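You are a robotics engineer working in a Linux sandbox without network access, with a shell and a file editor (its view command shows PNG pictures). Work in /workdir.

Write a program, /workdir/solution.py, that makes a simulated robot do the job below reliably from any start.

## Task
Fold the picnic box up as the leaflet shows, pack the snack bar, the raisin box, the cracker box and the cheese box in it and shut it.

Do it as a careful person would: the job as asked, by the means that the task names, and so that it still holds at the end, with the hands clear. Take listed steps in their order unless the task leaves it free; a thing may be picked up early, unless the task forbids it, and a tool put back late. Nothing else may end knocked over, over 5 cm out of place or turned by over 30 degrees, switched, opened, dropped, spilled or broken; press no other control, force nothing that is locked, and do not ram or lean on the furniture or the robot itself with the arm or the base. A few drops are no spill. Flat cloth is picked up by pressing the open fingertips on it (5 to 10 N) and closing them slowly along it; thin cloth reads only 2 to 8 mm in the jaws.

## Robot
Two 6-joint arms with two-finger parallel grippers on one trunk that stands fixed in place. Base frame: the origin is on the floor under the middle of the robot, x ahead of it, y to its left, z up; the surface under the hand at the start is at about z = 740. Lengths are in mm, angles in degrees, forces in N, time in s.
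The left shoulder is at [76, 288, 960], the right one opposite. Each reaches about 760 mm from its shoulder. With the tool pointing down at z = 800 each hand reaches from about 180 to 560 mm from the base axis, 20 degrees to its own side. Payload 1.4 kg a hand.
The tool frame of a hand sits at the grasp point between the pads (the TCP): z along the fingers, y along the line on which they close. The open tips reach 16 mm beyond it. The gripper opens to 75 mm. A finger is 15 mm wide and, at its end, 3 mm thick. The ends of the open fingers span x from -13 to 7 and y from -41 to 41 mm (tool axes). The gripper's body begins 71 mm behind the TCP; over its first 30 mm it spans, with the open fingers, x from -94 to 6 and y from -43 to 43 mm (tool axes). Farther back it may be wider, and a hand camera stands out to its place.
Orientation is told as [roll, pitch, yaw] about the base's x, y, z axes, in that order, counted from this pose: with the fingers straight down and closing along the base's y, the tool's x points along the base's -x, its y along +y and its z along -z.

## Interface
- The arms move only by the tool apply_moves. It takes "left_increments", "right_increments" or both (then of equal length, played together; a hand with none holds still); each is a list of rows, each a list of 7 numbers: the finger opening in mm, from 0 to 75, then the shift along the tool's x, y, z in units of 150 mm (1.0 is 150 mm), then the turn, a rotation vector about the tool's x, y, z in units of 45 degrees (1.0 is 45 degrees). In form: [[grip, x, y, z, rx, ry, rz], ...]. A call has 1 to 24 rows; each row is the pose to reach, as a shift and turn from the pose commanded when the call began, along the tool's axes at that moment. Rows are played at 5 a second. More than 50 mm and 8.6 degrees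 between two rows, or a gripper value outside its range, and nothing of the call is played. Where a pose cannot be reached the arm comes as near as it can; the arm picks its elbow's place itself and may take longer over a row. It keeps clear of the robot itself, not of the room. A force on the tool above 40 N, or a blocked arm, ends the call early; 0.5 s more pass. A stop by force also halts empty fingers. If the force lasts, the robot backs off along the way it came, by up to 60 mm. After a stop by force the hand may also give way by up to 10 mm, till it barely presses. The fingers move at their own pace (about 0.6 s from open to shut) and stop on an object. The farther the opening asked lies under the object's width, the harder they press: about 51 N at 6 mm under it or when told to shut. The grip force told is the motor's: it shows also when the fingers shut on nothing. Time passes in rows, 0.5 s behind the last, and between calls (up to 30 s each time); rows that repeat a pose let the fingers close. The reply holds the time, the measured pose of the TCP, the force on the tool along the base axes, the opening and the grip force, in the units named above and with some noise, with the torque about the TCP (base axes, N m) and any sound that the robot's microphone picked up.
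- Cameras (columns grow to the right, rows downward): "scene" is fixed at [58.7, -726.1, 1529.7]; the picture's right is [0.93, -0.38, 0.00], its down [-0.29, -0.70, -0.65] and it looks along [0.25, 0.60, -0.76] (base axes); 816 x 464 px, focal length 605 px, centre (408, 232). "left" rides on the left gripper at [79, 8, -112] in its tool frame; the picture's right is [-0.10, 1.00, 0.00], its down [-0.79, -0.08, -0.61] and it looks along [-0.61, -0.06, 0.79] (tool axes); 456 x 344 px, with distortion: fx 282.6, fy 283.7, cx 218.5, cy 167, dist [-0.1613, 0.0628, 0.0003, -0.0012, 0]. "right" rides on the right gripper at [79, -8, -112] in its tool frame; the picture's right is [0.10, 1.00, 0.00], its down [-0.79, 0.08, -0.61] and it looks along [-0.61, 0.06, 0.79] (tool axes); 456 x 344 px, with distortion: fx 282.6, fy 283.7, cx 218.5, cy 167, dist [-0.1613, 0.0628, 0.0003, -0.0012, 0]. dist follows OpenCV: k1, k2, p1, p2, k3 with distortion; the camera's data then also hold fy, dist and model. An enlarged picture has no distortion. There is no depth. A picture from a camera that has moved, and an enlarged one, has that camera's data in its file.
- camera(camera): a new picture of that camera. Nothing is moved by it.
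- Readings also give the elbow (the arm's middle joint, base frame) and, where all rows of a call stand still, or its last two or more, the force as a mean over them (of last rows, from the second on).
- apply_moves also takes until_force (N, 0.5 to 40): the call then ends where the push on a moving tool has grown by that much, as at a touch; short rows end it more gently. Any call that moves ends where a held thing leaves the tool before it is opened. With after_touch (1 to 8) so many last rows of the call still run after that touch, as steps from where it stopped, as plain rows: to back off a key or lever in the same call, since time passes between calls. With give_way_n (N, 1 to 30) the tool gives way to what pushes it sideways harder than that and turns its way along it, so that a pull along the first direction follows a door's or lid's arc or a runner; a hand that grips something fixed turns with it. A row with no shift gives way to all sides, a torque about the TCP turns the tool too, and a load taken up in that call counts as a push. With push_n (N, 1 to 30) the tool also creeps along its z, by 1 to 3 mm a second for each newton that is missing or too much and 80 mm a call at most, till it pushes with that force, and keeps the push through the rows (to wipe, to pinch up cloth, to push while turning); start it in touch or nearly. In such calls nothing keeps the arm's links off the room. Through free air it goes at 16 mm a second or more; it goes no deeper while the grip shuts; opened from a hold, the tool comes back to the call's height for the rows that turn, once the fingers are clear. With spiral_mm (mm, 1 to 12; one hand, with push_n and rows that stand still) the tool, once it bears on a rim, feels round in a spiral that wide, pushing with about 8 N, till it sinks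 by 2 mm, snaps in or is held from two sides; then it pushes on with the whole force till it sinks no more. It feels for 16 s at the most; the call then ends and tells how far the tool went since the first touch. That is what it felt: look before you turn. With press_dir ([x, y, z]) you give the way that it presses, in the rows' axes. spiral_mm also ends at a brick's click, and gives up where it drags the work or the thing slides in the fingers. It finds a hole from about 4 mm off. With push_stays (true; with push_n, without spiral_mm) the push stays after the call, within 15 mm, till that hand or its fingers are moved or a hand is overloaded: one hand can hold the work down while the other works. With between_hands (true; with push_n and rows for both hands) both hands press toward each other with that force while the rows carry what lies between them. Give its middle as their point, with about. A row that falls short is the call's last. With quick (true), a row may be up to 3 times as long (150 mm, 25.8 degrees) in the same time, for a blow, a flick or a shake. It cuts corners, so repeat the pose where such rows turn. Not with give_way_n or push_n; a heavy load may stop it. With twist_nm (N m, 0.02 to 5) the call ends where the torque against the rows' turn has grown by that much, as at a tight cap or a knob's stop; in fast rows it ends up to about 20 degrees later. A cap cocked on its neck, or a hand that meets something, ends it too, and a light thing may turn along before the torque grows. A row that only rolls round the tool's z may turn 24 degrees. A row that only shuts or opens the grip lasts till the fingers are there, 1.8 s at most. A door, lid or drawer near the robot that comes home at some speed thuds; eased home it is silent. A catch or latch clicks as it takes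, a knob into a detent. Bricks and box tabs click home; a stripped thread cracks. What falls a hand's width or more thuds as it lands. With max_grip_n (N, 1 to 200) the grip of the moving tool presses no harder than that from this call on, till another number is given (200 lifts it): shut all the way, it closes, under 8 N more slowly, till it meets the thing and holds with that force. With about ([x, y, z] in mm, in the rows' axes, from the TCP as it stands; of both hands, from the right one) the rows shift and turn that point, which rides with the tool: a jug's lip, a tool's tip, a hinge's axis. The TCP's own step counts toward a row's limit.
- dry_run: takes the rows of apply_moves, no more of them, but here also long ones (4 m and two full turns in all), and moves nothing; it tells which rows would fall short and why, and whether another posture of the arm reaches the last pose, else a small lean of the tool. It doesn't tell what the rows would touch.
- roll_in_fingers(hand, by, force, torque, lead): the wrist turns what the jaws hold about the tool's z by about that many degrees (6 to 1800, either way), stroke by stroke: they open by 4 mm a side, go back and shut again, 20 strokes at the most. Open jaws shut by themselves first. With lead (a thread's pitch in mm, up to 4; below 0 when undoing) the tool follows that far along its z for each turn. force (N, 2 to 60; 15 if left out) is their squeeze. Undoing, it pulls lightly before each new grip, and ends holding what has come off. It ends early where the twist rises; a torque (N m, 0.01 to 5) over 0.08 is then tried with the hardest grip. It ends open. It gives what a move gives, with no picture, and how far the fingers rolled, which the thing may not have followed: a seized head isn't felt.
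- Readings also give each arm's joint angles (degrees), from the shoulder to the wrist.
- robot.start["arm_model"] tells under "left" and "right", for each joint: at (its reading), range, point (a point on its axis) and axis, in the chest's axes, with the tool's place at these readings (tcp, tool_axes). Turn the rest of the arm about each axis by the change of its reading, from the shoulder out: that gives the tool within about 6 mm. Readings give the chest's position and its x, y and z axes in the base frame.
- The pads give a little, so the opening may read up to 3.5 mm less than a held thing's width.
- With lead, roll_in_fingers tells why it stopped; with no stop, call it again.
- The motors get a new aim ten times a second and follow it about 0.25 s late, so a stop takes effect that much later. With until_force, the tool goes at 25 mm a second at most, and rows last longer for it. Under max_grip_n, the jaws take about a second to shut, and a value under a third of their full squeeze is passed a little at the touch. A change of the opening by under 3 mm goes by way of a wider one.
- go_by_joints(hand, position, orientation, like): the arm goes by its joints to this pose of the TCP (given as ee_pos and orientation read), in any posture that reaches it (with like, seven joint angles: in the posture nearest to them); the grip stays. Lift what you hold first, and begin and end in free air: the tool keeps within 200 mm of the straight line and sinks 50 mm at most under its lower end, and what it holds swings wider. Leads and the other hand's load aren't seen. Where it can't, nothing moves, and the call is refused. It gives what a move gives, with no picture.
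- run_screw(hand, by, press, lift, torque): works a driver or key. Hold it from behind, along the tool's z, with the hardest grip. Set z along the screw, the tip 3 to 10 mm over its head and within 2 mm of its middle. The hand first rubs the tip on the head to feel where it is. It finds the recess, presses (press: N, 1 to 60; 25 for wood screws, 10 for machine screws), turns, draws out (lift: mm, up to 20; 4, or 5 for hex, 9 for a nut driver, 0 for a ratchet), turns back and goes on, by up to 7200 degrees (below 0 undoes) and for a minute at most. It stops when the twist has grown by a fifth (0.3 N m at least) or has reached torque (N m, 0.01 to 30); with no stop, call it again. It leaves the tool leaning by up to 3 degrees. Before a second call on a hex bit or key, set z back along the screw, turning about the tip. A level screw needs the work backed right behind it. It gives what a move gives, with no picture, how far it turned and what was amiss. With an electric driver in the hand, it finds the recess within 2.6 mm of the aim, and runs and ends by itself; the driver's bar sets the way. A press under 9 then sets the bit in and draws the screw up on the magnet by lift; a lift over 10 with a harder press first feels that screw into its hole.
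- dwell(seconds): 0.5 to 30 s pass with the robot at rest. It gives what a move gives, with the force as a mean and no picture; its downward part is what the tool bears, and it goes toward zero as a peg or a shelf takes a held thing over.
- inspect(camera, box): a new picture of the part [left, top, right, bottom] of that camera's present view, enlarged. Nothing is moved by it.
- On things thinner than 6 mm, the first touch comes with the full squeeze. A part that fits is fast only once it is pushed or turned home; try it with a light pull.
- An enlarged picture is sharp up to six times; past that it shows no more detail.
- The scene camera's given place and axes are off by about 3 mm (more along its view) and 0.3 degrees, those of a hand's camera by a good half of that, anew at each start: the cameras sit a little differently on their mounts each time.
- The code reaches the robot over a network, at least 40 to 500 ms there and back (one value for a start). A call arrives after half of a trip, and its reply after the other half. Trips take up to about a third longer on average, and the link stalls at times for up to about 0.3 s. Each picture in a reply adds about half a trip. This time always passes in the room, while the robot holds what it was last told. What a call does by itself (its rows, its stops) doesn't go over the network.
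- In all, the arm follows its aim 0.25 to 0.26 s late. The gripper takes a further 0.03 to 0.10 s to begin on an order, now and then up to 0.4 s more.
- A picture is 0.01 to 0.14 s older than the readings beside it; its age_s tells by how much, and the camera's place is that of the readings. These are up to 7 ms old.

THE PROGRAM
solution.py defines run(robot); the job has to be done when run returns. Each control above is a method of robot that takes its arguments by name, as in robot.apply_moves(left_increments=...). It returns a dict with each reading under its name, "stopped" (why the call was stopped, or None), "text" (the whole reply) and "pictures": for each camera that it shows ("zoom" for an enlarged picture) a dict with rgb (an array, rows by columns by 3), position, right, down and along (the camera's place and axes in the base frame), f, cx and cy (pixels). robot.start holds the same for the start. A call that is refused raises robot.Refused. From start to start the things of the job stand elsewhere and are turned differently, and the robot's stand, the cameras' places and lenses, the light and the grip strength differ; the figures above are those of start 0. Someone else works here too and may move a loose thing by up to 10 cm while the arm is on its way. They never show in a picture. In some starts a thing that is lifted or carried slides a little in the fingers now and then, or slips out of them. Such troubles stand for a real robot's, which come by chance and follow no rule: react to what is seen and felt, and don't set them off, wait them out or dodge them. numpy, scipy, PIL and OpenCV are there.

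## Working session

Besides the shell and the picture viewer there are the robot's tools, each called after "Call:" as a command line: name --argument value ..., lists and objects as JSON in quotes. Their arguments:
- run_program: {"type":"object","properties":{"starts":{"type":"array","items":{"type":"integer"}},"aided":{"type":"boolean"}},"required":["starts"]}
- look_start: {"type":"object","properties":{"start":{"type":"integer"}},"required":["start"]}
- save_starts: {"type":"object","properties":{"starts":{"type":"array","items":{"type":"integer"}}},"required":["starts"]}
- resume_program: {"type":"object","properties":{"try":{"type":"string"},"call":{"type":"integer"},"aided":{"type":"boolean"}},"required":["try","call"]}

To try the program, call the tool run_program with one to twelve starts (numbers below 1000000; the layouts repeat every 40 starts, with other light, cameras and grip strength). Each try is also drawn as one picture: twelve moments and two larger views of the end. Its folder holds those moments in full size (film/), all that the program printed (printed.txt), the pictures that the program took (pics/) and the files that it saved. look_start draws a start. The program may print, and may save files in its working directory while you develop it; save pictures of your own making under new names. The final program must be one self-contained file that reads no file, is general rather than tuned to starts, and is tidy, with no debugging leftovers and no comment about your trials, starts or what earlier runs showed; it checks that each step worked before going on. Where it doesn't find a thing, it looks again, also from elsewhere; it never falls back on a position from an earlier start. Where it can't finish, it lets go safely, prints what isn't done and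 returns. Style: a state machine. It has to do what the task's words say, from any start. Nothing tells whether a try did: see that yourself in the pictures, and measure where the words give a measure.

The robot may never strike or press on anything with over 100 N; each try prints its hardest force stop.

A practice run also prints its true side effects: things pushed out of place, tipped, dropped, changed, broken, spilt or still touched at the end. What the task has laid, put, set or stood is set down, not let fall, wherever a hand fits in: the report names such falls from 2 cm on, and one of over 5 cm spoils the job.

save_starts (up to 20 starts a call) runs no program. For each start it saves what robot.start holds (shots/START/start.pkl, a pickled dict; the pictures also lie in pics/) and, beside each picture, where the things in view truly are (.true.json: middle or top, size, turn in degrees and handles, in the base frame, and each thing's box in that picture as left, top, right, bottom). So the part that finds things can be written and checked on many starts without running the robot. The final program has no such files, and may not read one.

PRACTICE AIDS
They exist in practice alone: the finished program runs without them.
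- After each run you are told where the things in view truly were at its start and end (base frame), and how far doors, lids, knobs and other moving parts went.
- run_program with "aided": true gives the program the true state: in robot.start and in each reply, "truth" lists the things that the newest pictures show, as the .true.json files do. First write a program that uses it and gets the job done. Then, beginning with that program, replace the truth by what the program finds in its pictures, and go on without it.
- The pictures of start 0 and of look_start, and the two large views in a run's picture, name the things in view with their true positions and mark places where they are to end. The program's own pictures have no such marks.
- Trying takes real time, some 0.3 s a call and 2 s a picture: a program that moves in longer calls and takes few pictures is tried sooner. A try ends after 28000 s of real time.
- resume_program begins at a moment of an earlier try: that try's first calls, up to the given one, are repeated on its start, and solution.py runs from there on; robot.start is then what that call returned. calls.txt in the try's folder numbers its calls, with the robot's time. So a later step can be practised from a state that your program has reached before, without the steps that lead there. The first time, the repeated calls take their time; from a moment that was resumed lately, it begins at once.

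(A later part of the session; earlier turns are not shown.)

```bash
        spots = [snack.put(x, side * 460, side * yaw + flip) for x in (500, 385, 440, 570, 320) for yaw in (15, -15, 45, -40) for flip in (0, 180)]
        others = [other.balls() for other in self.snacks.values() if other is not snack]
        spots = [spot for spot in spots if all(gap(spot.balls(), balls) > 40 for balls in others)]
        turns = [turn + skew for turn in (0, 90, 180, 270) for skew in (0, 20, -20)]
        score, hand, grasp, goal = self.choose_grasp(snack, spots, turns, (20, 35, 0, 47, -15, -28), (0, 0.25, -0.25))
        self.note("park", snack.name, score, grasp, goal and vec(goal.x, goal.y, goal.yaw))
        self.pick(hand, snack, grasp)
        self.place(hand, goal, 26)
        goal.parked = True

    def stow(self, snack, u, v, turn, lean):
        """Set a snack down in the box at this place and turn, with the wrist leaning by so much."""
        def slot(yaw):
            return snack.put(*self.box.at(u, v, 0)[:2], yaw, TABLE + BOARD)

        slots = [slot(self.box.yaw + turn + flip) for flip in (0, 180)]
        score, hand, grasp, goal = self.choose_grasp(snack, slots, (0, 180, 20, -20, 160, 200), (lean,), (0.15 * (turn == 0),))
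        self.note("pack", snack.name, score, grasp)
        if score < 0 and not snack.parked:
            self.park(snack)
            return
        watcher, yaw = self.other(hand), self.box.yaw
        self.travel({watcher: self.view_pose(watcher, self.box.x - 20, self.box.y + watcher.side * 130, 30, 0, 100, 330)})
        self.pick(hand, snack, grasp)
        self.measure([self.look(watcher)])
        self.place(hand, slot(goal.yaw + self.box.yaw - yaw), 80)


class Folding(Carrying):
    """Holds, moves and folds the box."""

    rim = None

    # ---- holding and sliding

    def hold_pose(self, hand, place, z, box=None):
        """The fingertips over the card; a place is u, v, the opening, and the wrist's lean outward and to the front."""
        u, v, grip, out, front = place
        box = box or self.box
        R = tool_axes(box, hand.side, out, front, 90)
        return tip_at(box.at(u, hand.side * v, BOARD + z + abs(R[2, 1]) * grip / 2), R, grip)

    def fits(self, hand, pose, box=None):
        """Whether the arm can take this pose, with its wrist clear of the box."""
        q = self.reach(hand, pose)
        return q is not None and self.room(hand, q, pose.grip)[2] > 50 and card_gaps(hand.balls(q)[6:20], box or self.box).min() > 22

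    def hold(self, hand, place, beside, force=25.0):
        """Press the box to the table with the fingertips, while the other hand goes to a pose beside it."""
        while place[4] > -10 and not self.fits(hand, self.hold_pose(hand, place, 0)):
            place = (*place[:4], place[4] - 5)
        self.travel({hand: self.hold_pose(hand, place, 14), self.other(hand): beside})
        self.true_up(hand)
        pose = self.hold_pose(hand, place, -1)
        self.move({hand: [pose, pushing(pose, -0.6 * force * EZ)]}, 4)
        self.move({hand: [pushing(pose, -np.clip(1.6 * force - self.force(hand)[2], 0, 1.4 * force) * EZ)]})

    def let_go(self, *hands):
        poses = {hand: pushing(hand.pose()) for hand in hands}
        self.move({hand: [pose, shifted(pose, 18 * EZ)] for hand, pose in poses.items()}, 9)

    def touch(self, hand, pose):
        """Set the fingers on the table, which is where they should be in this pose, and learn their true height from it."""
        self.move({hand: [shifted(pose, -2 * EZ), pushing(shifted(pose, -2 * EZ), -9 * EZ)]}, 4)
        off = (self.force(hand)[2] - 9) / 2.5 - 2
        hand.errors[8] -= off
        hand.goal = shifted(hand.pose(), -off * EZ)
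        self.note("touch", off)

    def slide(self, goal, places, near):
        """Slide the blank to a pose (x, y, yaw), with a fingertip of each hand pressed on one of these places (u, v, lean)."""
        def pose(hand, place, k, z):
            return self.hold_pose(hand, (*place[:2], 0, 10, place[2]), z, self.box.toward(goal, k))

        for slack in (1, 1, 1.3, 1.6, 2):
            if self.box.is_at(goal, near * slack):
                return
            chosen = {hand: next((p for p in places if all(self.fits(hand, pose(hand, p, k, 0), self.box.toward(goal, k)) for k in (0, 1))), None)
                      for hand in self.hands}
            require(all(chosen.values()), "the box is out of reach")
            self.travel({hand: pose(hand, p, 0, 14) for hand, p in chosen.items()})
            self.move({hand: [pose(hand, p, 0, -1), pushing(pose(hand, p, 0, -1), -10 * EZ)] for hand, p in chosen.items()}, 4)
            pull = {hand: pose(hand, p, 1, 0).p - pose(hand, p, 0, 0).p for hand, p in chosen.items()}
            push = {hand: 11 * way / (np.linalg.norm(way) + 5) - np.clip(20 - 0.7 * self.force(hand)[2], 3, 14) * EZ for hand, way in pull.items()}
            self.move({hand: [pushing(pose(hand, p, k, -1), push[hand]) for k in np.linspace(0, 1, 5)] for hand, p in chosen.items()}, 7)
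            self.note("slid")
            self.let_go(*self.hands)
            self.box = self.box.toward(goal, 1)
            self.locate()
        require(self.box.is_at(goal, 2 * near), "the box does not slide")

    def rim_pose(self, hand, angle, grip=0.0, lift=0.0, down=0.0):
        """The fingers astride the top of the front wall, with that wall at this angle."""
        radial, outward = self.box.way(-cos(angle), 0, sin(angle)), self.box.way(0, hand.side, 0)
        R = axes(-cos(28) * radial - sin(28) * outward, outward)
        return pushing(tip_at(self.box.at(-66.5, hand.side * 58, BOARD / 2 + lift) + 38 * radial, R, grip), -down * EZ)

    def take_rim(self, hand, beside):
        """Hold the box by its front wall, while the other hand goes to a pose beside it."""
        if self.rim and self.rim.hand is hand:
            self.travel({self.other(hand): beside})
            return
        self.leave_rim()
        rest = self.box.folds["front"]
        pose = self.rim_pose(hand, rest, 36)
        self.travel({hand: drawn_back(pose, 48), self.other(hand): beside})
        self.true_up(hand)
        self.move({hand: [pose]}, 12)
        self.set_grip(hand, 0)
        require(self.holds(hand), "the front wall is not in the fingers")
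        self.rim = Rim(hand, self.box.local(self.felt_tip(hand))[1], rest)
        self.box.folds["front"] = max(84, rest)
        self.move({hand: [self.rim_pose(hand, self.box.folds["front"], down=10)]})
        self.note("rim", self.opening(hand))

    def follow_rim(self):
        """Bring the box's pose up to date from the hand that holds its front wall."""
        hand = self.rim.hand
        require(self.holds(hand), "the front wall has slipped from the fingers")
        across, u = self.felt_pose(hand).R[:, 1], self.box.local(tip_of(self.rim_pose(hand, self.box.folds["front"])))[0]
        across = across * np.sign(across @ self.box.way(1, 0, 0))
        self.box.yaw = np.degrees(np.arctan2(across[1], across[0]))
        self.box.x, self.box.y = (self.felt_tip(hand) - self.box.way(u, self.rim.v, 0))[:2]
        self.note("follow", vec(self.box.x, self.box.y, self.box.yaw))

    def leave_rim(self):
        if self.rim:
            (hand, _, rest), self.rim = self.rim, None
            self.box.folds["front"] = rest
            self.move({hand: [self.rim_pose(hand, rest)]})
            self.set_grip(hand, 30)
            self.move({hand: [drawn_back(self.rim_pose(hand, rest, 30), 48)]})

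    def centre(self):
        """Carry the box by its front wall to where both hands can work on it, if it is not there."""
        if not self.box.is_at(WORKPLACE, 42):
            hand = self.hands[int(self.box.y < 0)]
            self.take_rim(hand, self.rest_pose(self.other(hand)))
            start, path = self.box, []
            for share, lift in ((0, 6), (0.5, 6), (1, 6), (1, 0)):
                self.box = start.toward(WORKPLACE, share)
                path.append(self.rim_pose(hand, self.rim.rest, lift=lift))
            self.move({hand: path}, 10, 3)
            self.leave_rim()
            self.locate("front")

    # ---- the back and front walls, which are turned by their ears

    def edge_pose(self, hand, end, lift, clear=0.0, z=0.0, push=0.0, down=0.0):
        """One finger pad beside the free edge of a back ear (end 1) or front ear (end -1) that is lifted by so much."""
        point = self.box.at(end * 91, hand.side * (105 + np.sqrt(62.2 ** 2 - lift ** 2) + clear), lift + z + 0.3)
        pose = tip_at(point, tool_axes(self.box, hand.side, 4), 66.0, self.box.way(0, hand.side, 0))
        return pushing(pose, self.box.way(0, -hand.side * push, -lift / 62.2 * push - down))

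    def ear_height(self, hand, end):
        """How high an ear's free edge is over the table."""
        return self.box.on(wall_and_ear(hand, end)[1], end * 105, hand.side * 167)[0][2] - TABLE - BOARD / 2

    def pry(self, hand, end, place):
        """Hold the blank down at a place, and lift an ear's edge by the friction of one finger pad till it stays off the table."""
        def at(*args):
            return self.edge_pose(hand, end, *args)

        ear = wall_and_ear(hand, end)[1]
        self.hold(self.other(hand), place, at(0, 18, 35 + self.ear_height(hand, end)))
        self.measure([self.look(hand)])
        for _ in range(4):
            if self.ear_height(hand, end) > 13:
                return
            self.move({hand: [at(0, 18, 30), at(0, 8, 7)]}, 10)
            self.true_up(hand)
            self.touch(hand, at(0, 8))
            self.move({hand: [at(0, 8, 0, 0, 4), at(0, 0, 0, 7, 5), at(0, 0, 0, 7, 5), at(0, 0, 0, 10, 14), at(0, 0, 0, 10, 14)]}, 3)
            self.note("pry in")
            self.move({hand: [at(0, 0, 0, 10, down) for down in (11, 8, 5, 2)] + [at(z, 0, 0, 10) for z in np.linspace(2.5, 48, 19)]})
            self.note("pry top")
            self.move({hand: [at(48), at(48, 20), at(42, 28)]}, 9)
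            self.box.folds[ear] = 18
            self.measure([self.look(hand)], ear)
        require(self.ear_height(hand, end) > 13, "the %s does not come off the table" % ear)

    def twist_pose(self, hand, end, angle, fold, lift=0.0, box=None):
        """The fingers on an ear of the back wall (end 1) or the front wall (end -1), with wall and ear at these angles."""
        box = box or self.box
        slant, radius, out = (28, 38, 39) if end > 0 else (35, 42, 35)
        radial, along, _ = ear_axes(box, hand.side, end, angle, fold)
        R = axes(-cos(slant) * along - sin(slant) * radial, -end * radial)
        return tip_at(box.at(end * 66.5, hand.side * 105, BOARD / 2 + lift) + radius * radial + out * along, R)

    def pinch_ear(self, hand, end):
        """Get one finger under an ear that stands off the table, and take the ear between the pads."""
        angle, fold = (self.box.folds[name] for name in wall_and_ear(hand, end))
        handy = np.interp(angle, (0, 40, 84), (55, 46, 5) if end > 0 else (42, 36, 1))
        self.twisted = (angle, handy if angle < FLAT else np.clip(handy, fold - 15, fold + 15), 0)
        pose, edge = self.twist_pose(hand, end, *self.twisted), self.ear_height(hand, end)
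        tip, low = self.box.local(tip_of(pose)), edge - min(19, 0.55 * edge)

        def lower_finger(out, z, grip):
            return tip_at(self.box.at(tip[0], tip[1] + hand.side * out, z), pose.R, grip, -EZ)

        if angle < FLAT:
            path = [lower_finger(62, low + 18, 70), lower_finger(56, low, 70), lower_finger(20, low - 1, 70),
                    lower_finger(10, low + 6, 45), lower_finger(3, tip[2] - 3, 16), pose._replace(grip=8)]
        else:
            path = [drawn_back(pose._replace(grip=60), distance) for distance in (60, 45, 0)]
        self.travel({hand: path[0]})
        self.move({hand: path[1:2]}, 8)
        self.true_up(hand)
        self.move({hand: path[2:]}, 8)
        self.set_grip(hand, 0)
        self.note("pinched", self.opening(hand))
        require(self.holds(hand), "the ear is not in the fingers")

    def twist(self, hand, end, stops, push=0.0):
        """Turn a wall by its ear through stops: the wall's angle, the ear's angle, the box's lift and, if it is to move, its pose."""
        path, last = [], np.r_[self.twisted, self.box.x, self.box.y, self.box.yaw]
        for stop in stops:
            stop = np.r_[stop, last[len(stop):]]
            for row in np.linspace(last, stop, int(abs(stop[0] - last[0]) / 9) + 2)[1:]:
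                box = self.box.toward(row[3:], 1)
                path.append(pushing(self.twist_pose(hand, end, *row[:3], box), push * box.way(-end * sin(row[0]), 0, cos(row[0]))))
            last = stop
        self.box, self.twisted = box.folded(dict(zip(wall_and_ear(hand, end), last))), last[:3]
        self.move({hand: path}, 12, 5)
        self.note("twist", last[0], self.opening(hand), self.reading[hand.name + "_wrist_torque"])
        require(self.holds(hand), "the ear has slipped from the fingers")

    def thumb_pose(self, hand, angle, clear=0.0, force=0.0):
        """The shut fingers on the outside of the back wall, which is folded far over."""
        radial, normal = self.box.way(cos(angle), 0, sin(angle)), self.box.way(sin(angle), 0, -cos(angle))
        point = self.box.at(66.5, hand.side * 50, BOARD / 2) + 50 * radial + (4 + clear) * normal
        return pushing(tip_at(point, tool_axes(self.box, hand.side, 25, 0, 90)), -force * unit(normal + EZ))

    def thumb_back_wall(self, hand, thumb):
        """While one hand holds the back wall far over by its ear, press the crease with the other, so that the wall stays up."""
        self.travel({thumb: self.thumb_pose(thumb, 148, 22)})
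        self.move({thumb: [self.thumb_pose(thumb, 148), self.thumb_pose(thumb, 152, 0, 10)]}, 7)
        self.move({thumb: [self.thumb_pose(thumb, 156, 0, 18)], hand: [self.twist_pose(hand, 1, 158, -42)]})
        self.wait(5)
        self.note("creased")
        self.move({thumb: [self.thumb_pose(thumb, 150), self.thumb_pose(thumb, 148, 30)], hand: [self.twist_pose(hand, 1, 148, -38)] * 2}, 10)
        self.travel({thumb: self.rest_pose(thumb)})

    def leave_ear(self, hand):
        clear = drawn_back(hand.pose()._replace(grip=30), 45)
        self.set_grip(hand, 30)
        self.move({hand: [clear, shifted(clear, 30 * EZ)]})

    # ---- the ears and the side walls

    def ear_pose(self, hand, end, angle, force=0.0, clear=0.0):
        """The shut fingers behind an ear of the upright back wall (end 1) or front wall (end -1), with that ear at this angle."""
        leans = ((0, 55, 28, 88), (60, 50, 26, 84), (150, 47, 28, 75)) if end > 0 else ((0, 25, 0, 145), (40, 25, 3, 180), (90, 25, 12, 180))
        R = tool_axes(self.box, hand.side, *blend(angle, leans))
        radial, along, normal = ear_axes(self.box, hand.side, end, self.box.folds[wall_and_ear(hand, end)[0]], angle)
        point = self.box.at(end * 66.5, hand.side * 105, BOARD / 2) + 36 * radial + 43 * along
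        return pushing(tip_at(point - (bulge(R, normal, 13 if end > 0 and angle >= 0 else 19) + 1.5 + clear) * normal, R), force * normal)

    def fold_ear(self, hand, end):
        """Sweep an ear in, and far past the right angle, so that it stays in."""
        ear = wall_and_ear(hand, end)[1]
        start = min(self.box.folds[ear], 0) - 4
        first, last = self.ear_pose(hand, end, start, 0, 10), self.ear_pose(hand, end, 70)
        self.take_rim(self.other(hand), shifted(first, self.box.way(0, hand.side * 50, 25)))
        self.move({hand: [self.ear_pose(hand, end, start, 0, clear) for clear in (10, 0)]}, 14)
        self.move({hand: [self.ear_pose(hand, end, a, np.clip(a / 8, 0, 3)) for a in np.arange(144, start, -8)[::-1]]})
        self.wait(3)
        self.note("creased")
        self.box.folds[ear] = 83
        self.move({hand: [self.ear_pose(hand, end, a) for a in (125, 105, 85, 70)] + [shifted(last, self.box.way(0, hand.side * 45, 35))]})

    def rise_pose(self, hand, angle, radius=None, clear=0.0):
        """The shut fingers under a side wall that stands at this angle."""
        radius = radius or np.interp(angle, (20, 50), (116, 108))
        normal = self.box.way(0, -hand.side * sin(angle), cos(angle))
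        point = self.box.at(-22, hand.side * (108.2 + radius * cos(angle)), BOARD / 2 + radius * sin(angle)) - (4.5 + clear) * normal
        pose = tip_at(point, tool_axes(self.box, hand.side, *blend(angle, ((20, 50, 0), (70, 45, 14)))))
        return pushing(pose, (not clear) * np.clip(angle / 10 - 1, 0, 2) * normal)

    def scoop_side(self, hand):
        """Lift the box by its front wall, get the fingers under the flat side wall, and crease that wall upward."""
        holder = self.other(hand)
        angle, lift = (84, 30) if hand.side < 0 else (88, 24)
        self.take_rim(holder, shifted(self.rise_pose(hand, 4, 155), 25 * EZ))
        self.measure([self.look(hand)])
        self.move({hand: [self.rise_pose(hand, 4, 150)], holder: [self.rim_pose(holder, angle, lift=lift)]}, 8)
        self.move({hand: [self.rise_pose(hand, 4.5, 120), self.rise_pose(hand, 12, 120)]}, 10)
        self.move({hand: [self.rise_pose(hand, a, 120) for a in (13, 14, 15)],
                   holder: [self.rim_pose(holder, angle, lift=6), self.rim_pose(holder, angle), self.rim_pose(holder, angle, down=10)]}, 6)
        self.note("under")
        self.follow_rim()
        self.move({hand: [self.rise_pose(hand, 16)], holder: [self.rim_pose(holder, angle, down=10)]})
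        self.move({hand: [self.rise_pose(hand, a) for a in range(18, 91, 6)]})
        self.note("upright")
        self.move({hand: [self.rise_pose(hand, a) for a in (75, 60, 45)] + [self.rise_pose(hand, 42, 145, 15)]})
        self.box.folds[hand.name + " outer"] = 43
        self.follow_rim()

    def nudge_back_wall(self, hand):
        """Tip the back wall forward by the lid's wing: while it leans back, its ear is too high for a side wall to roll over."""
        path = [self.wing_pose(hand, 0, box=self.box.folded({"back": angle})) for angle in (68, 80, 90, 102, 85, 72)]
        self.take_rim(self.other(hand), drawn_back(path[0], 45))
        self.move({hand: path[:4]}, 14)
        self.note("nudged")
        self.move({hand: path[4:] + [drawn_back(path[-1], 45)]}, 14)

    def roll_pose(self, hand, angle):
        """One finger on the inner wall, which is rolled over by this angle, the other outside the outer wall.

        It first presses close to the wall's top, so that the outer crease takes most of the fold and later drives the tabs in."""
        radius, top, lean, force = blend(angle, ((0, 42, 0, 45, 2.5), (30, 34, 27, 45, 4), (60, 24, 54, 45, 6), (90, 16, 82, 42, 9), (112, 16, 98, 36, 10),
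                                                 (126, 31, 98, 22, 6), (140, 45, 98, 8, 3), (155, 52, 95, 2, 1), (166, 52, 82, 0, 0), (180, 52, 72, 0, 0)))
        way, normal = vec(-sin(angle), cos(angle)), vec(-cos(angle), -sin(angle))
        inner = vec(108.2 - 6.9 * sin(top), 64.6 + 6.9 * cos(top)) + radius * way - np.interp(angle, (0, 90), (4.5, 1.5)) * normal
        grip = (110.5 - inner[0]) / cos(lean) if angle >= 105 else np.interp(angle, (5, 40, 105), (0, 55, 33))
        pose = tip_at(self.box.at(-22, hand.side * inner[0], inner[1]), tool_axes(self.box, hand.side, lean, 17), grip, self.box.way(0, -hand.side, 0))
        return pushing(pose, force * self.box.way(0, hand.side * normal[0], normal[1]))

    def cradle_pose(self, hand, angle, clear=0.0):
        """One finger under the outer wall, which stands at this angle, the other over the inner wall, which is already bent over."""
        normal = self.box.way(0, -hand.side * sin(angle), cos(angle))
        point = self.box.at(-22, hand.side * (108.2 + 45 * cos(angle)), BOARD / 2 + 45 * sin(angle)) - (3 + clear) * normal
        return tip_at(point, tool_axes(self.box, hand.side, np.interp(angle, (50, 90), (60, 45)), 17), 75, -normal)

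    def roll_wall(self, hand):
        """Push a creased side wall upright, and roll its inner part over the ears."""
        holder, (outer, top, inner) = self.other(hand), (self.box.folds[hand.name + name] for name in (" outer", " top", " inner"))
        bent = top + inner > 50
        behind = self.cradle_pose if bent else self.rise_pose
        self.take_rim(holder, drawn_back(behind(hand, outer, clear=14), 40))
        self.move({hand: [behind(hand, outer, clear=14)] + [behind(hand, a) for a in np.linspace(outer, 90, 9)]})
        self.follow_rim()
        self.box.folds["front"] = 88
        self.move({hand: [behind(hand, 90)], holder: [self.rim_pose(holder, 88, down=12)]})
        self.note("upright")
        self.move({hand: [self.roll_pose(hand, a) for a in range(102 if bent else 6, 115, 6)]})
        self.wait(2)
        self.note("held")
        self.move({hand: [self.roll_pose(hand, a) for a in range(120, 157, 6)]})
        self.tab(hand)

    def seat_tabs(self, hand):
        """Squeeze the rolled wall shut, and ease the grip so that its tabs sink into their slots; gives the wall's place across the box."""
        home, self.clicks = self.roll_pose(hand, 180)._replace(grip=0), 0
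        self.move({hand: [pushing(self.roll_pose(hand, a), 3 * EZ)._replace(grip=0) for a in (162, 171, 180)] + [shifted(home, 3 * EZ)] * 4})
        middle = self.box.local(self.felt_tip(hand))[1]
        home = tip_at(self.box.at(-22, middle, 15), rot(self.box.way(hand.side, 0, 0), 1.5) @ self.felt_pose(hand).R)
        self.note("squeezed", middle)
        for k, opening in enumerate((8.5, 7.3, 9.2)):
            if k:
                self.move({hand: [home._replace(grip=13), shifted(home, 4 * EZ)._replace(grip=13)] + [shifted(home, 3 * EZ)] * 4})
            self.tab(hand)
            self.move({hand: [pushing(shifted(home, (3 - 8 * share) * EZ), self.box.way(0, 1.5 * hand.side, -share * (78 - 8 * opening)))._replace(grip=opening)
                              for share in np.linspace(0, 1, 10)]})
            self.tab(hand)
            if self.clicks:
                break
        self.move({hand: [home._replace(grip=18), shifted(home, 66 * EZ)._replace(grip=18)]}, 16, 8)
        require(self.clicks, "the tabs do not click")
        return middle

    def press_top(self, hand, middle):
        """Press on the top of a rolled wall, so that its tabs go all the way home."""
        top = tip_at(self.box.at(-17, middle - 3 * hand.side, 67), tool_axes(self.box, hand.side, 0, 17), 4)
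        self.take_rim(self.other(hand), shifted(top, 12 * EZ))
        self.true_up(hand)
        self.move({hand: [top, pushing(top, self.box.way(0, -hand.side, -24))]}, 5)
        self.tab(hand)
        self.move({hand: [top, shifted(top, 30 * EZ)]}, 14)

    # ---- the lid

    def tuck_pose(self, hand, lid, tuck, grip=0.0, down=0.0):
        """The fingers astride the end of the tuck flap, with the lid and the flap at these angles."""
        point, R = self.box.folded({"lid": lid, "tuck": tuck}).on("tuck", 293, hand.side * 62)
        radial, outward = R[:, 0], hand.side * R[:, 1]
        return pushing(tip_at(point, axes(-cos(55) * radial - sin(55) * outward, outward), grip), -down * EZ)

    def take_tuck(self, hand, beside):
        """Hold the open lid by its tuck flap, while the other hand goes to a pose beside it."""
        astride = self.tuck_pose(hand, self.box.folds["lid"], self.box.folds["tuck"], 64)
        self.travel({hand: drawn_back(astride, 50), self.other(hand): beside})
        self.move({hand: [astride]}, 14)
        self.set_grip(hand, 0)
        self.note("tuck held", self.opening(hand))
        require(self.holds(hand), "the tuck flap is not in the fingers")
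        self.box.folds.update({"lid": 0, "tuck": 0})
        self.move({hand: [self.tuck_pose(hand, 0, 0, down=6)]})

    def leave_tuck(self, hand, tuck):
        self.box.folds["tuck"] = tuck
        self.move({hand: [self.tuck_pose(hand, 0, tuck)]})
        self.set_grip(hand, 40)
        self.move({hand: [drawn_back(self.tuck_pose(hand, 0, tuck, 40), 55)]})

    def wing_pose(self, hand, angle, clear=0.0, box=None):
        """One finger on the outside of a wing that is folded by this angle, the other behind the lid."""
        hinge, R = (box or self.box).on("lid", 211, hand.side * 96.5)
        up, outward, inside = R[:, 0], hand.side * R[:, 1], R[:, 2]
        normal = cos(angle) * inside - sin(angle) * outward
        point = hinge + 42 * (cos(angle) * outward + sin(angle) * inside) - (1.5 + 3 * max(cos(angle), 0) + 2 * sin(angle) + clear) * normal
        grip = (point - hinge) @ inside + np.interp(angle, (90, 125), (6, 1.5)) if angle > 90 else 48
        pose = tip_at(point, axes(-cos(25) * outward - sin(25) * up, -up), grip, inside)
        return pushing(pose, np.interp(angle, (0, 20, 100, 140), (0, 3, 3, 0)) * normal)

    def fold_wing(self, hand):
        """Sweep a wing in and squeeze it against the lid, so that it stays in."""
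        self.take_tuck(self.other(hand), drawn_back(self.wing_pose(hand, 0, 22), 45))
        self.move({hand: [self.wing_pose(hand, 0, 22)]})
        self.move({hand: [self.wing_pose(hand, a) for a in range(0, 161, 8)]})
        self.wait(3)
        self.note("creased")
        last = pushing(self.wing_pose(hand, 80))
        self.move({hand: [self.wing_pose(hand, a) for a in (140, 120, 100)] + [last, drawn_back(last, 45)]})
        self.box.folds[hand.name + " wing"] = 90
        self.leave_tuck(self.other(hand), 0)

    def face_pose(self, hand, panel, radius, lid=0.0, tuck=0.0, force=0.0, clear=0.0, drag=0.0):
        """The shut fingers on the outside of a panel at this distance from its crease, with lid and tuck flap at these angles."""
        hinge, way = PANELS[panel][1:3]
        point, face = self.box.folded({"lid": lid, "tuck": tuck}).on(panel, *(hinge + radius * way)[:2], 0)
        lean = {"back": (45, -14), "front": (30, 41), "tuck": blend(lid + tuck, ((50, 36, 0), (170, 26, 28)))}[panel]
        R = tool_axes(self.box, hand.side, *lean, 90)
        corners = np.array([(x, y, 0) for x in (5.5, -5.5) for y in (-2.5, 2.5)]) @ R.T
        pose = tip_at(point - corners[(corners @ face[:, 2]).argmax()] - clear * face[:, 2], R)
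        return pushing(pose, force * face[:, 2] + drag * face[:, 0])

    def crease_lid(self, hand):
        """Push the lid down by its tuck flap, so that it stays half shut."""
        def on_tuck(*args):
            return self.face_pose(hand, "tuck", *args)

        self.travel({hand: on_tuck(18, 0, 51, 0, 25)})
        self.move({hand: [on_tuck(18, 0, 51), on_tuck(18, 5, 58, 4)]}, 8)
        self.move({hand: [on_tuck(18, a, 58, np.interp(a, (10, 50), (4, 2)), 0, np.interp(a, (30, 60), (0, 1))) for a in (10, 20, 30, 40, 50, 56, 62)]}, 12)
        self.wait(2)
        self.note("lowering")
        self.move({hand: [on_tuck(18, 50, 55), on_tuck(18, 38, 53), on_tuck(25, 32, 51, 0, 15)]}, 14)
        self.box.folds.update({"lid": 35, "tuck": 51})

    def corner_axes(self, hand, lid, slope):
        """Tool axes for open fingers whose line falls by this slope from the lid toward its tuck flap, and the way they point."""
        inward, outward = self.box.way(sin(lid + slope - 90), 0, -cos(lid + slope - 90)), self.box.way(0, hand.side, 0)
        return axes(cos(26) * inward - sin(26) * outward, outward), inward

    def corner_pose(self, hand, lid, tuck, radius, force=0.0, drag=0.0, clear=0.0):
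        """One finger on the tuck flap at this distance from its crease, the other over the lid."""
        point, face = self.box.folded({"lid": lid, "tuck": tuck}).on("tuck", 259 + radius, 0, 0)
        R, inward = self.corner_axes(hand, lid, 53)
        return pushing(tip_at(point - (2.4 + clear) * inward, R, 46, self.box.way(-1, 0, 0)), force * face[:, 2] + drag * face[:, 0])

    def press_pose(self, hand, lid, slope, grip, force):
        """One finger on the lid, the other beyond its edge."""
        point, face = self.box.folded({"lid": lid}).on("lid", 224, 0, 0)
        R, inward = self.corner_axes(hand, lid, slope)
        return pushing(tip_at(point - 2.4 * inward, R, grip, self.box.way(1, 0, 0)), force * face[:, 2])

    def shift_box(self, u):
        self.box.x, self.box.y = self.box.at(u, 0, 0)[:2]

    def back_up(self, hand, stop):
        """Set one hand behind the box as a stop, and feel with the other where the front wall is."""
        self.travel({stop: self.face_pose(stop, "back", 46, clear=25), hand: self.face_pose(hand, "front", 52, clear=14)})
        self.box.folds["back"] = 90
        self.move({stop: [self.face_pose(stop, "back", 46), self.face_pose(stop, "back", 46, force=2)],
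                   hand: [self.face_pose(hand, "front", 52, clear=5), self.face_pose(hand, "front", 52, force=4)]}, 5)
        self.note("felt")
        self.shift_box((self.felt_tip(hand) - tip_of(hand.pose())) @ self.box.way(1, 0, 0))

    def tuck_in(self, hand, stop):
        """Lead the tuck flap in behind the front wall while the lid comes down, and press the lid shut."""
        backed, extra = self.box.local(self.felt_tip(stop))[0], np.zeros(3)
        way_up = [self.face_pose(hand, "front", 60, clear=22), tip_at(self.box.at(-108, 0, 195), self.face_pose(hand, "tuck", 0, 90, 60).R)]
        self.move({hand: way_up + [self.corner_pose(hand, 35, 51, 40, clear=22)]}, 25)
        self.true_up(hand)
        course = ((0, 35, 51, 40, 0, 0), (1, 47, 60, 40, 1.5, 0), (2, 54, 75, 38, 3.5, -0.6), (3, 56, 92, 37, 5, 0), (4, 58, 104, 38, 5, 1.5),
                  (5, 60, 110, 39, 5, 2), (6, 65, 110, 39, 5, 2.5), (7, 71, 104, 38, 4, 2.5))
        for k in range(len(course)):
            path = [self.corner_pose(hand, *blend(k - part, course)) for part in (0.67, 0.33, 0)]
            self.move({hand: [pushing(pose, pose.push + extra) for pose in path],
                       stop: [pushing(stop.pose(), self.box.way(-max(1.5, pose.push @ self.box.way(1, 0, 0)), 0, 0)) for pose in path]}, 10)
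            self.shift_box(self.box.local(self.felt_tip(stop))[0] - backed)
            off = self.box.local(self.felt_tip(hand)) - self.box.local(tip_of(self.corner_pose(hand, *course[k][1:])))
            extra = np.clip(extra - self.box.way(*(off * vec(0.3, 0.1, 0.3))), -4, 4)
            self.note("tuck", k, off, extra, self.box.x)
        self.move({hand: [self.press_pose(hand, *row) for row in ((72, 40, 54, 3), (76, 15, 60, 4), (82, 3, 60, 5))], stop: [pushing(stop.pose())] * 3}, 12)
        self.note("free")
        self.move({hand: [self.press_pose(hand, 92, -3, 60, 12)]}, 6)
        self.wait(6)
        self.note("shut")
        last = self.press_pose(hand, 90, -3, 60, 0)
        self.move({hand: [shifted(last, z * EZ) for z in (0, 10, 110)], stop: [self.face_pose(stop, "back", 46, clear=clear) for clear in (0, 5, 30)]}, 12)
        self.box.folds.update({"lid": 90, "tuck": 90})
EOF
cat > src/job.py <<'EOF'


State = namedtuple("State", "aim folds guesses", defaults=[(), ()])
HINGE = ((0,), (45,), (85,))
ROLLED = ((0, 0, 0), (45, 0, 0), (52, 39, 68), (90, 90, 90))
STATES = {
    "survey": State("find the blank"),
    "clear_table": State("move the snacks out of the way"),
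    "back_wall": State("fold up the back wall", ("back", "left back ear", "right back ear"), HINGE),
    "front_wall": State("fold up the front wall", ("front", "left front ear", "right front ear", "back"), HINGE),
    "left_ears": State("fold in the left ears", ("left front ear", "left back ear", "front")),
    "right_ears": State("fold in the right ears", ("right front ear", "right back ear", "front")),
    "right_side": State("roll over the right side wall", ("right outer", "right top", "right inner", "front"), ROLLED),
    "left_side": State("roll over the left side wall", ("left outer", "left top", "left inner"), ROLLED),
    "pack": State("pack the snacks", ("lid",)),
    "right_wing": State("fold in the lid's right wing", ("lid", "right wing", "tuck")),
    "left_wing": State("fold in the lid's left wing", ("lid", "left wing", "tuck")),
    "tuck_flap": State("fold the tuck flap", ("lid", "tuck")),
    "lower_lid": State("lower the lid", ("lid", "tuck"), HINGE),
    "shut_lid": State("shut the lid", ("lid", "tuck"), HINGE),
}


class Job(Folding):
    """The state machine. Each state is a method that checks its work and returns the name of the next state.

    After a setback the hands let go, the state's folds are looked at anew, and the state goes on from what it finds."""

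    SETBACKS = 5

    def run(self, state="survey"):
        setbacks = 0
        while state != "done":
            try:
                if setbacks:
                    self.recover(state)
                state, setbacks = getattr(self, state)(), 0
            except Trouble as trouble:
                setbacks += 1
                self.note("trouble")
                print("Trying to %s: %s." % (STATES[state].aim, trouble))
                if setbacks > self.SETBACKS:
                    self.give_up(state)
                    return
        print("The box is folded, packed and shut.")

    def back_off(self):
        """Set down what is carried, let go of the card, and get both hands clear of the box."""
        if self.carried:
            self.put_back(self.worker)
        for hand in (self.worker, self.other(self.worker)):
            with suppress(Trouble):
                if self.rim and self.rim.hand is hand:
                    self.leave_rim()
                else:
                    self.set_grip(hand, min(75, self.opening(hand) + 24) if self.holds(hand) else hand.grip, max_grip_n=200)
                    clear = drawn_back(hand.pose(), 45)
                    self.move({hand: [clear, shifted(clear, 25 * EZ)]}, 12)
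        self.travel({hand: self.rest_pose(hand) for hand in self.hands})

    def recover(self, state):
        self.back_off()
        if state != "survey":
            self.locate(*STATES[state].folds, guesses=STATES[state].guesses, views=[self.look(None)])

    def give_up(self, state):
        with suppress(Trouble):
            self.back_off()
        states = list(STATES)
        print("Not done: %s." % "; ".join(STATES[name].aim for name in states[states.index(state):]))

    def survey(self):
        self.box = None
        self.travel({hand: self.rest_pose(hand, 75.0) for hand in self.hands})
        scene = self.look(None)
        self.box = fit_box([scene], search_box([scene], Box(360, 0, 0), 200, 42))[0]
        self.learn_errors()
        return "clear_table"

    def clear_table(self):
        """Move the next snack to the side of the table."""
        self.find_snacks()
        for snack in sorted(self.snacks.values(), key=lambda snack: snack.x):
            if np.abs(snack.balls()[:, 1]).min() < 425 and not snack.parked:
                self.park(snack)
                return "clear_table"
        self.locate()
        return "back_wall"

    def back_wall(self):
        if self.box.folds["back"] > 76:
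            return "front_wall"
        self.worker = hand = self.hands[int(self.box.yaw < 0)]
        helper, s, flat = self.other(hand), hand.side, self.box.folds["back"] < FLAT
        if flat:
            places = ((0, 140, 0), (45, 140, 0), (-30, 140, 10), (100, 135, 0), (-40, 120, 25), (170, 110, 0))
            self.slide((np.clip(self.box.x + 15, 300, 345), -40 * s, 18 * s), places, 18)
            self.pry(hand, 1, (0, 30, 60, 20, 0))
        self.pinch_ear(hand, 1)
        if flat:
            self.twist(hand, 1, ((40, 46, 0), (62, 30, 0)), push=3)
            self.let_go(helper)
        self.travel({helper: self.rest_pose(helper)})
        self.twist(hand, 1, ((84, 5, 13, 362, -47 * s, 17 * s), (96, -6, 13, 370, -50 * s, 16 * s), (120, -25, 0, 395, -62 * s, 20 * s),
                             (135, -32, 0, 410, -70 * s, 22 * s), (148, -38, 0)))
        self.thumb_back_wall(hand, helper)
        self.twist(hand, 1, ((110, -17, 2, 428, -25 * s, 22 * s), (90, -14, 6, 440, 0, 22 * s)))
        self.leave_ear(hand)
        self.box.folds[helper.name + " back ear"] = -15
        self.locate(*STATES["back_wall"].folds)
        require(self.box.folds["back"] > 76, "it does not stay up")
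        return "front_wall"

    def front_wall(self):
        if self.box.folds["front"] > 62:
            return "left_ears"
        self.worker = hand = self.hands[int(self.box.yaw > 0)]
        helper = self.other(hand)
        if self.box.folds["front"] < FLAT:
            self.slide((435, 0, -20 * hand.side), ((0, 140, 0), (-25, 140, 0), (-25, 140, 12), (-40, 140, 20)), 26)
        self.pry(hand, -1, (12, 60, 0, 30, 14))
        self.pinch_ear(hand, -1)
        self.twist(hand, -1, ((40, 36, 0), (90, -4, 0), (115, -17, 0), (130, -22, 0)), push=3)
        self.wait(4)
        self.twist(hand, -1, ((76, -6, 0),))
        self.let_go(helper)
        self.travel({helper: self.rest_pose(helper)})
        self.twist(hand, -1, ((76, -6, 3, *WORKPLACE),))
        self.leave_ear(hand)
        self.locate(*STATES["front_wall"].folds)
        require(self.box.folds["front"] > 62, "it does not stay up")
        return "left_ears"

    def fold_ears(self, hand):
        self.centre()
        self.worker, ears = hand, {end: wall_and_ear(hand, end)[1] for end in (-1, 1)}
        for end, ear in ears.items():
            if self.box.folds[ear] < 62:
                self.fold_ear(hand, end)
        self.glance(hand, *ears.values())
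        require(all(self.box.folds[ear] >= 62 for ear in ears.values()), "an ear does not stay in")

    def left_ears(self):
        self.fold_ears(self.hands[0])
        return "right_ears"

    def right_ears(self):
        self.fold_ears(self.hands[1])
        return "right_side"

    def fold_side(self, hand):
        self.centre()
        self.worker, outer, middle = hand, hand.name + " outer", 104.7 * hand.side
        if self.box.folds[outer] < FLAT:
            self.scoop_side(hand)
            self.glance(hand, outer)
            require(self.box.folds[outer] >= FLAT, "it does not come off the table")
        if self.box.folds[outer] < 80:
            if self.box.folds[self.other(hand).name + " outer"] < 80:
                self.nudge_back_wall(hand)
            self.roll_wall(hand)
            middle = self.seat_tabs(hand)
        self.box.folds.update({hand.name + name: 90 for name in (" outer", " top", " inner", " front ear", " back ear")}, back=86)
        self.press_top(hand, middle)
        self.follow_rim()
        self.rim = self.rim._replace(rest=88)
        self.leave_rim()
        self.locate(outer, "back")
        require(self.box.folds[outer] >= 80, "it springs open")

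    def right_side(self):
        self.fold_side(self.hands[1])
        return "left_side"

    def left_side(self):
        self.fold_side(self.hands[0])
        return "pack"

    def pack(self):
        """Set the next snack in the box: the bar along the front wall, the cartons in a row behind it."""
        self.centre()
        self.find_snacks()
        snacks = self.snacks
        first, second = sorted(("cheese box", "cracker box"), key=lambda name: (not self.box.contains(snacks[name]), snacks[name].x))
        for name, u, v, turn, lean in (("snack bar", -27, 0, 90, 8), (first, 24, 0, 0, 40), (second, 24, -52, 0, 40), ("raisin box", 24, 52, 0, 40)):
            if not self.box.contains(snacks[name]):
                self.stow(snacks[name], u, v * (0.82 if snacks[name].size[1] > 40 else 1), turn, lean)
                return "pack"
        self.locate("back", "lid")
        return "right_wing"

    def close_wing(self, hand):
        self.centre()
        self.worker, wing = hand, hand.name + " wing"
        if self.box.folds[wing] < 75:
            self.fold_wing(hand)
            self.locate(wing, "lid")
            require(self.box.folds[wing] >= 75, "it does not stay in")

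    def right_wing(self):
        self.close_wing(self.hands[1])
        return "left_wing"

    def left_wing(self):
        self.close_wing(self.hands[0])
        return "tuck_flap"

    def tuck_flap(self):
        helper, hand = self.hands
        self.worker = hand
        if self.box.folds["tuck"] < 38:
            self.take_tuck(hand, self.rest_pose(helper))
            self.move({hand: [self.tuck_pose(hand, -a / 25, a, down=5) for a in (*range(10, 91, 10), 95)]})
            self.wait(3)
            self.note("tuck creased")
            self.move({hand: [self.tuck_pose(hand, 0, a, down=3) for a in (80, 65)]})
            self.leave_tuck(hand, 52)
            self.locate("tuck", "lid")
            require(self.box.folds["tuck"] >= 38, "it does not stay folded")
        return "lower_lid"

    def lower_lid(self):
        helper, hand = self.hands
        self.worker = hand
        if self.box.folds["lid"] < 22:
            self.travel({helper: self.rest_pose(helper)})
            self.crease_lid(hand)
            self.locate("lid", "tuck")
            require(self.box.folds["lid"] >= 22, "it springs back")
        return "shut_lid"

    def shut_lid(self):
        stop, hand = self.hands
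        self.worker = hand
        if min(self.box.folds["lid"], self.box.folds["tuck"]) < 80:
            self.back_up(hand, stop)
            self.tuck_in(hand, stop)
            self.locate("lid", "tuck")
            require(min(self.box.folds["lid"], self.box.folds["tuck"]) >= 80, "it does not stay shut")
        return "done"


def run(robot):
    Job(robot).run()
EOF
cat tmp/fake.py; cat tmp/mm.py
```

```text
"""kinematic dry run: fake.py starts [first_state]"""
import sys,os,pickle,json,time
exec(''.join(open(f'/workdir/src/{n}.py').read() for n in('base','model','geo','view','hand','snack','rig','job') if os.path.exists(f'/workdir/src/{n}.py')))
VERBOSE=os.environ.get('V')
sys.path.insert(0,'/workdir/tmp');from s1 import truth
search_box=lambda v,b,*a:(b,0)
class FakeRobot:
    class Refused(Exception): pass
    def __init__(s,S): s.start=S; s.t=0; s.P={h:read_pose(S,h) for h in HANDS}; s.n=0; s.g={h:75. for h in HANDS}
    def reading(s):
        r={'stopped':None,'heard':'click'}
        for h in HANDS: r.update({h+'_ee_pos':s.P[h][0],h+'_orientation':Rot.from_matrix(s.P[h][1]@DOWN).as_euler('xyz',degrees=True),h+'_wrist_force':[0,0,0],h+'_wrist_torque':[0,0,0],h+'_opening':s.g[h],h+'_finger_force':0})
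        return r
    def apply_moves(s,**k):
        for h in HANDS:
            rows=k.get(h+'_increments')
            if rows:
                p0,R0=s.P[h];a=(p0,R0);n=len(rows);assert n<=24
                for r in rows:
                    b=(p0+R0@np.array(r[1:4])*150,R0@expm(np.radians(np.array(r[4:])*45)));assert np.linalg.norm(b[0]-a[0])<50 and np.degrees(np.linalg.norm(logm(a[1].T@b[1])))<8.6;a=b
                s.P[h]=a;s.g[h]=r[0]
        s.t+=n*.2+.8;s.n+=1;return s.reading()
    def dwell(s,seconds): s.t+=seconds+.3;return s.reading()
class Fake(Job):
    def look(s,h,true=True): s.pics+=1;return None
    def measure(s,*a,**k): pass
    def note(s,*a,**k):
        if os.environ.get('N'): print('      ',a[0],s.low.round(),round(s.miss,1),*sorted(s.hit));s.low=np.full(4,999.);s.miss=0;s.hit=set()
        if a[0] in('park','pack') and (a[2]<8 or VERBOSE): print('    ',a[0],a[1],round(a[2],1),*[np.round(x).astype(int) for x in a[3:]])
    def zoom(s,*a): pass
    def tab(s,*a): pass
    def find_snacks(s,names):
        global find_snack
        find_snack=lambda views,n,box,near=None: near.put(near.x,near.y,near.yaw) if near else None if os.environ.get('SCAN') and len(views)<11 else Snack(n,*s.T[n]['centre'][:2],s.T[n]['yaw'])
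        super().find_snacks(names)
    def check_hold(s,*a): pass
    def tipshot(s,*a): pass
    def touch(s,h,p): s.move({h:[p]})
    def force(s,h): return -h.pose().push
    def play(s,rows,**o):
        n=max(len(r) for r in rows.values())
        for i in range(0,n,2):
            st={h:(rows[h][min(i,len(rows[h])-1)] if h in rows else (h.q,h.grip)) for h in s.hands}
            for h in rows:
                q,g=st[h];ob=s.other(h).balls(*st[s.other(h)]);r=s.room(h,q,g,ob);b=h.balls(q,g)
                c=card_gaps(b,s.box);s.hit|={h.name[0]+':'+NAMES[j]+'%d'%(c[j]//3*3) for j in np.flatnonzero(c<0) if NAMES[j] in('lid','tuck','back','left wing','right wing')}
                s.low=np.minimum(s.low,[r[2],min(r[3]+30,gap(b[:17],ob),gap(b,ob[:17])),(b[:33,2]-b[:33,3]).min()-740,r[4] if h.load.size==0 else 99]);s.lim=np.minimum(s.lim,np.minimum(q-h.arm.lo,h.arm.hi-q))
        return super().play(rows,**o)
def make(k):
    S=pickle.load(open(f'/workdir/shots/{k}/start.pkl','rb'));T=truth(k)
    J=Fake(FakeRobot(S));b=T['picnic box'];J.box=Box(b['centre'][0],b['centre'][1],b['yaw']+90);J.pics=0;J.T=T
    for h in J.hands:
        def wrap(h=h,f=h.command):
            def c(p,R,q):
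                o=f(p,R,q)
                if q is not h.arm.q0: J.miss=max(J.miss,o[3])
                return o
            h.command=c
        wrap()
    J.worker=J.hands[int(J.box.y<0)];J.low=np.full(4,999.);J.lim=np.full(6,999.);J.miss=0;J.hit=set()
    return J
def go(J,state,last='done',show=True):
    while state not in(last,'done'):
        J.low=np.full(4,999.);J.lim=np.full(6,999.);J.miss=0;J.hit=set();t=J.robot.t;c=time.time()
        try: nxt=getattr(J,state)()
        except Trouble as e: nxt='done';print('  TROUBLE',state,e)
        bad=J.low[0]<42 or J.low[1]<55 or J.low[2]<6 or J.miss>6
        if show or bad: print(f'  {state:14s} t{J.robot.t-t:4.0f} cpu{time.time()-c:3.0f} stand/arm/table/leaf',J.low.round().astype(int),'lim',J.lim.round().astype(int),'miss',round(J.miss,1),'BAD' if bad else '',*sorted(J.hit))
        state=nxt
if __name__=='__main__':
    for k in eval(sys.argv[1]):
        J=make(k);print(k,round(J.box.x),round(J.box.y),round(J.box.yaw));go(J,sys.argv[2],sys.argv[3] if len(sys.argv)>3 else 'done',len(eval(sys.argv[1]))<4)
"""offline re-measure: load(path) -> views, box before, box after, truth"""
import sys,os,pickle,json,time,glob
sys.path.insert(0,'/workdir/tmp')
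from mont import mont
exec(''.join(open(f'/workdir/src/{n}.py').read() for n in('base','model','geo','view','hand','snack','rig','job') if os.path.exists(f'/workdir/src/{n}.py')))
exec(open('/workdir/src/dev.py').read().split('class Dev')[0])
def load(path):
    vs,b0,b1,T=pickle.load(open(path,'rb'));views=[]
    for rgb,R,p,f,c,d in vs:
        views.append(View(dict(rgb=rgb,right=R[0],down=R[1],along=R[2],position=p,f=f[0],fy=f[1],cx=c[0]+.5,cy=c[1]+.5,dist=d)))
    return views,Box(**b0),Box(**b1),{t['name']:t for t in T}
def show(b): return (round(float(b.x),1),round(float(b.y),1),round(float(b.yaw),1),{short(k):round(float(v)) for k,v in b.folds.items()})
del print
```

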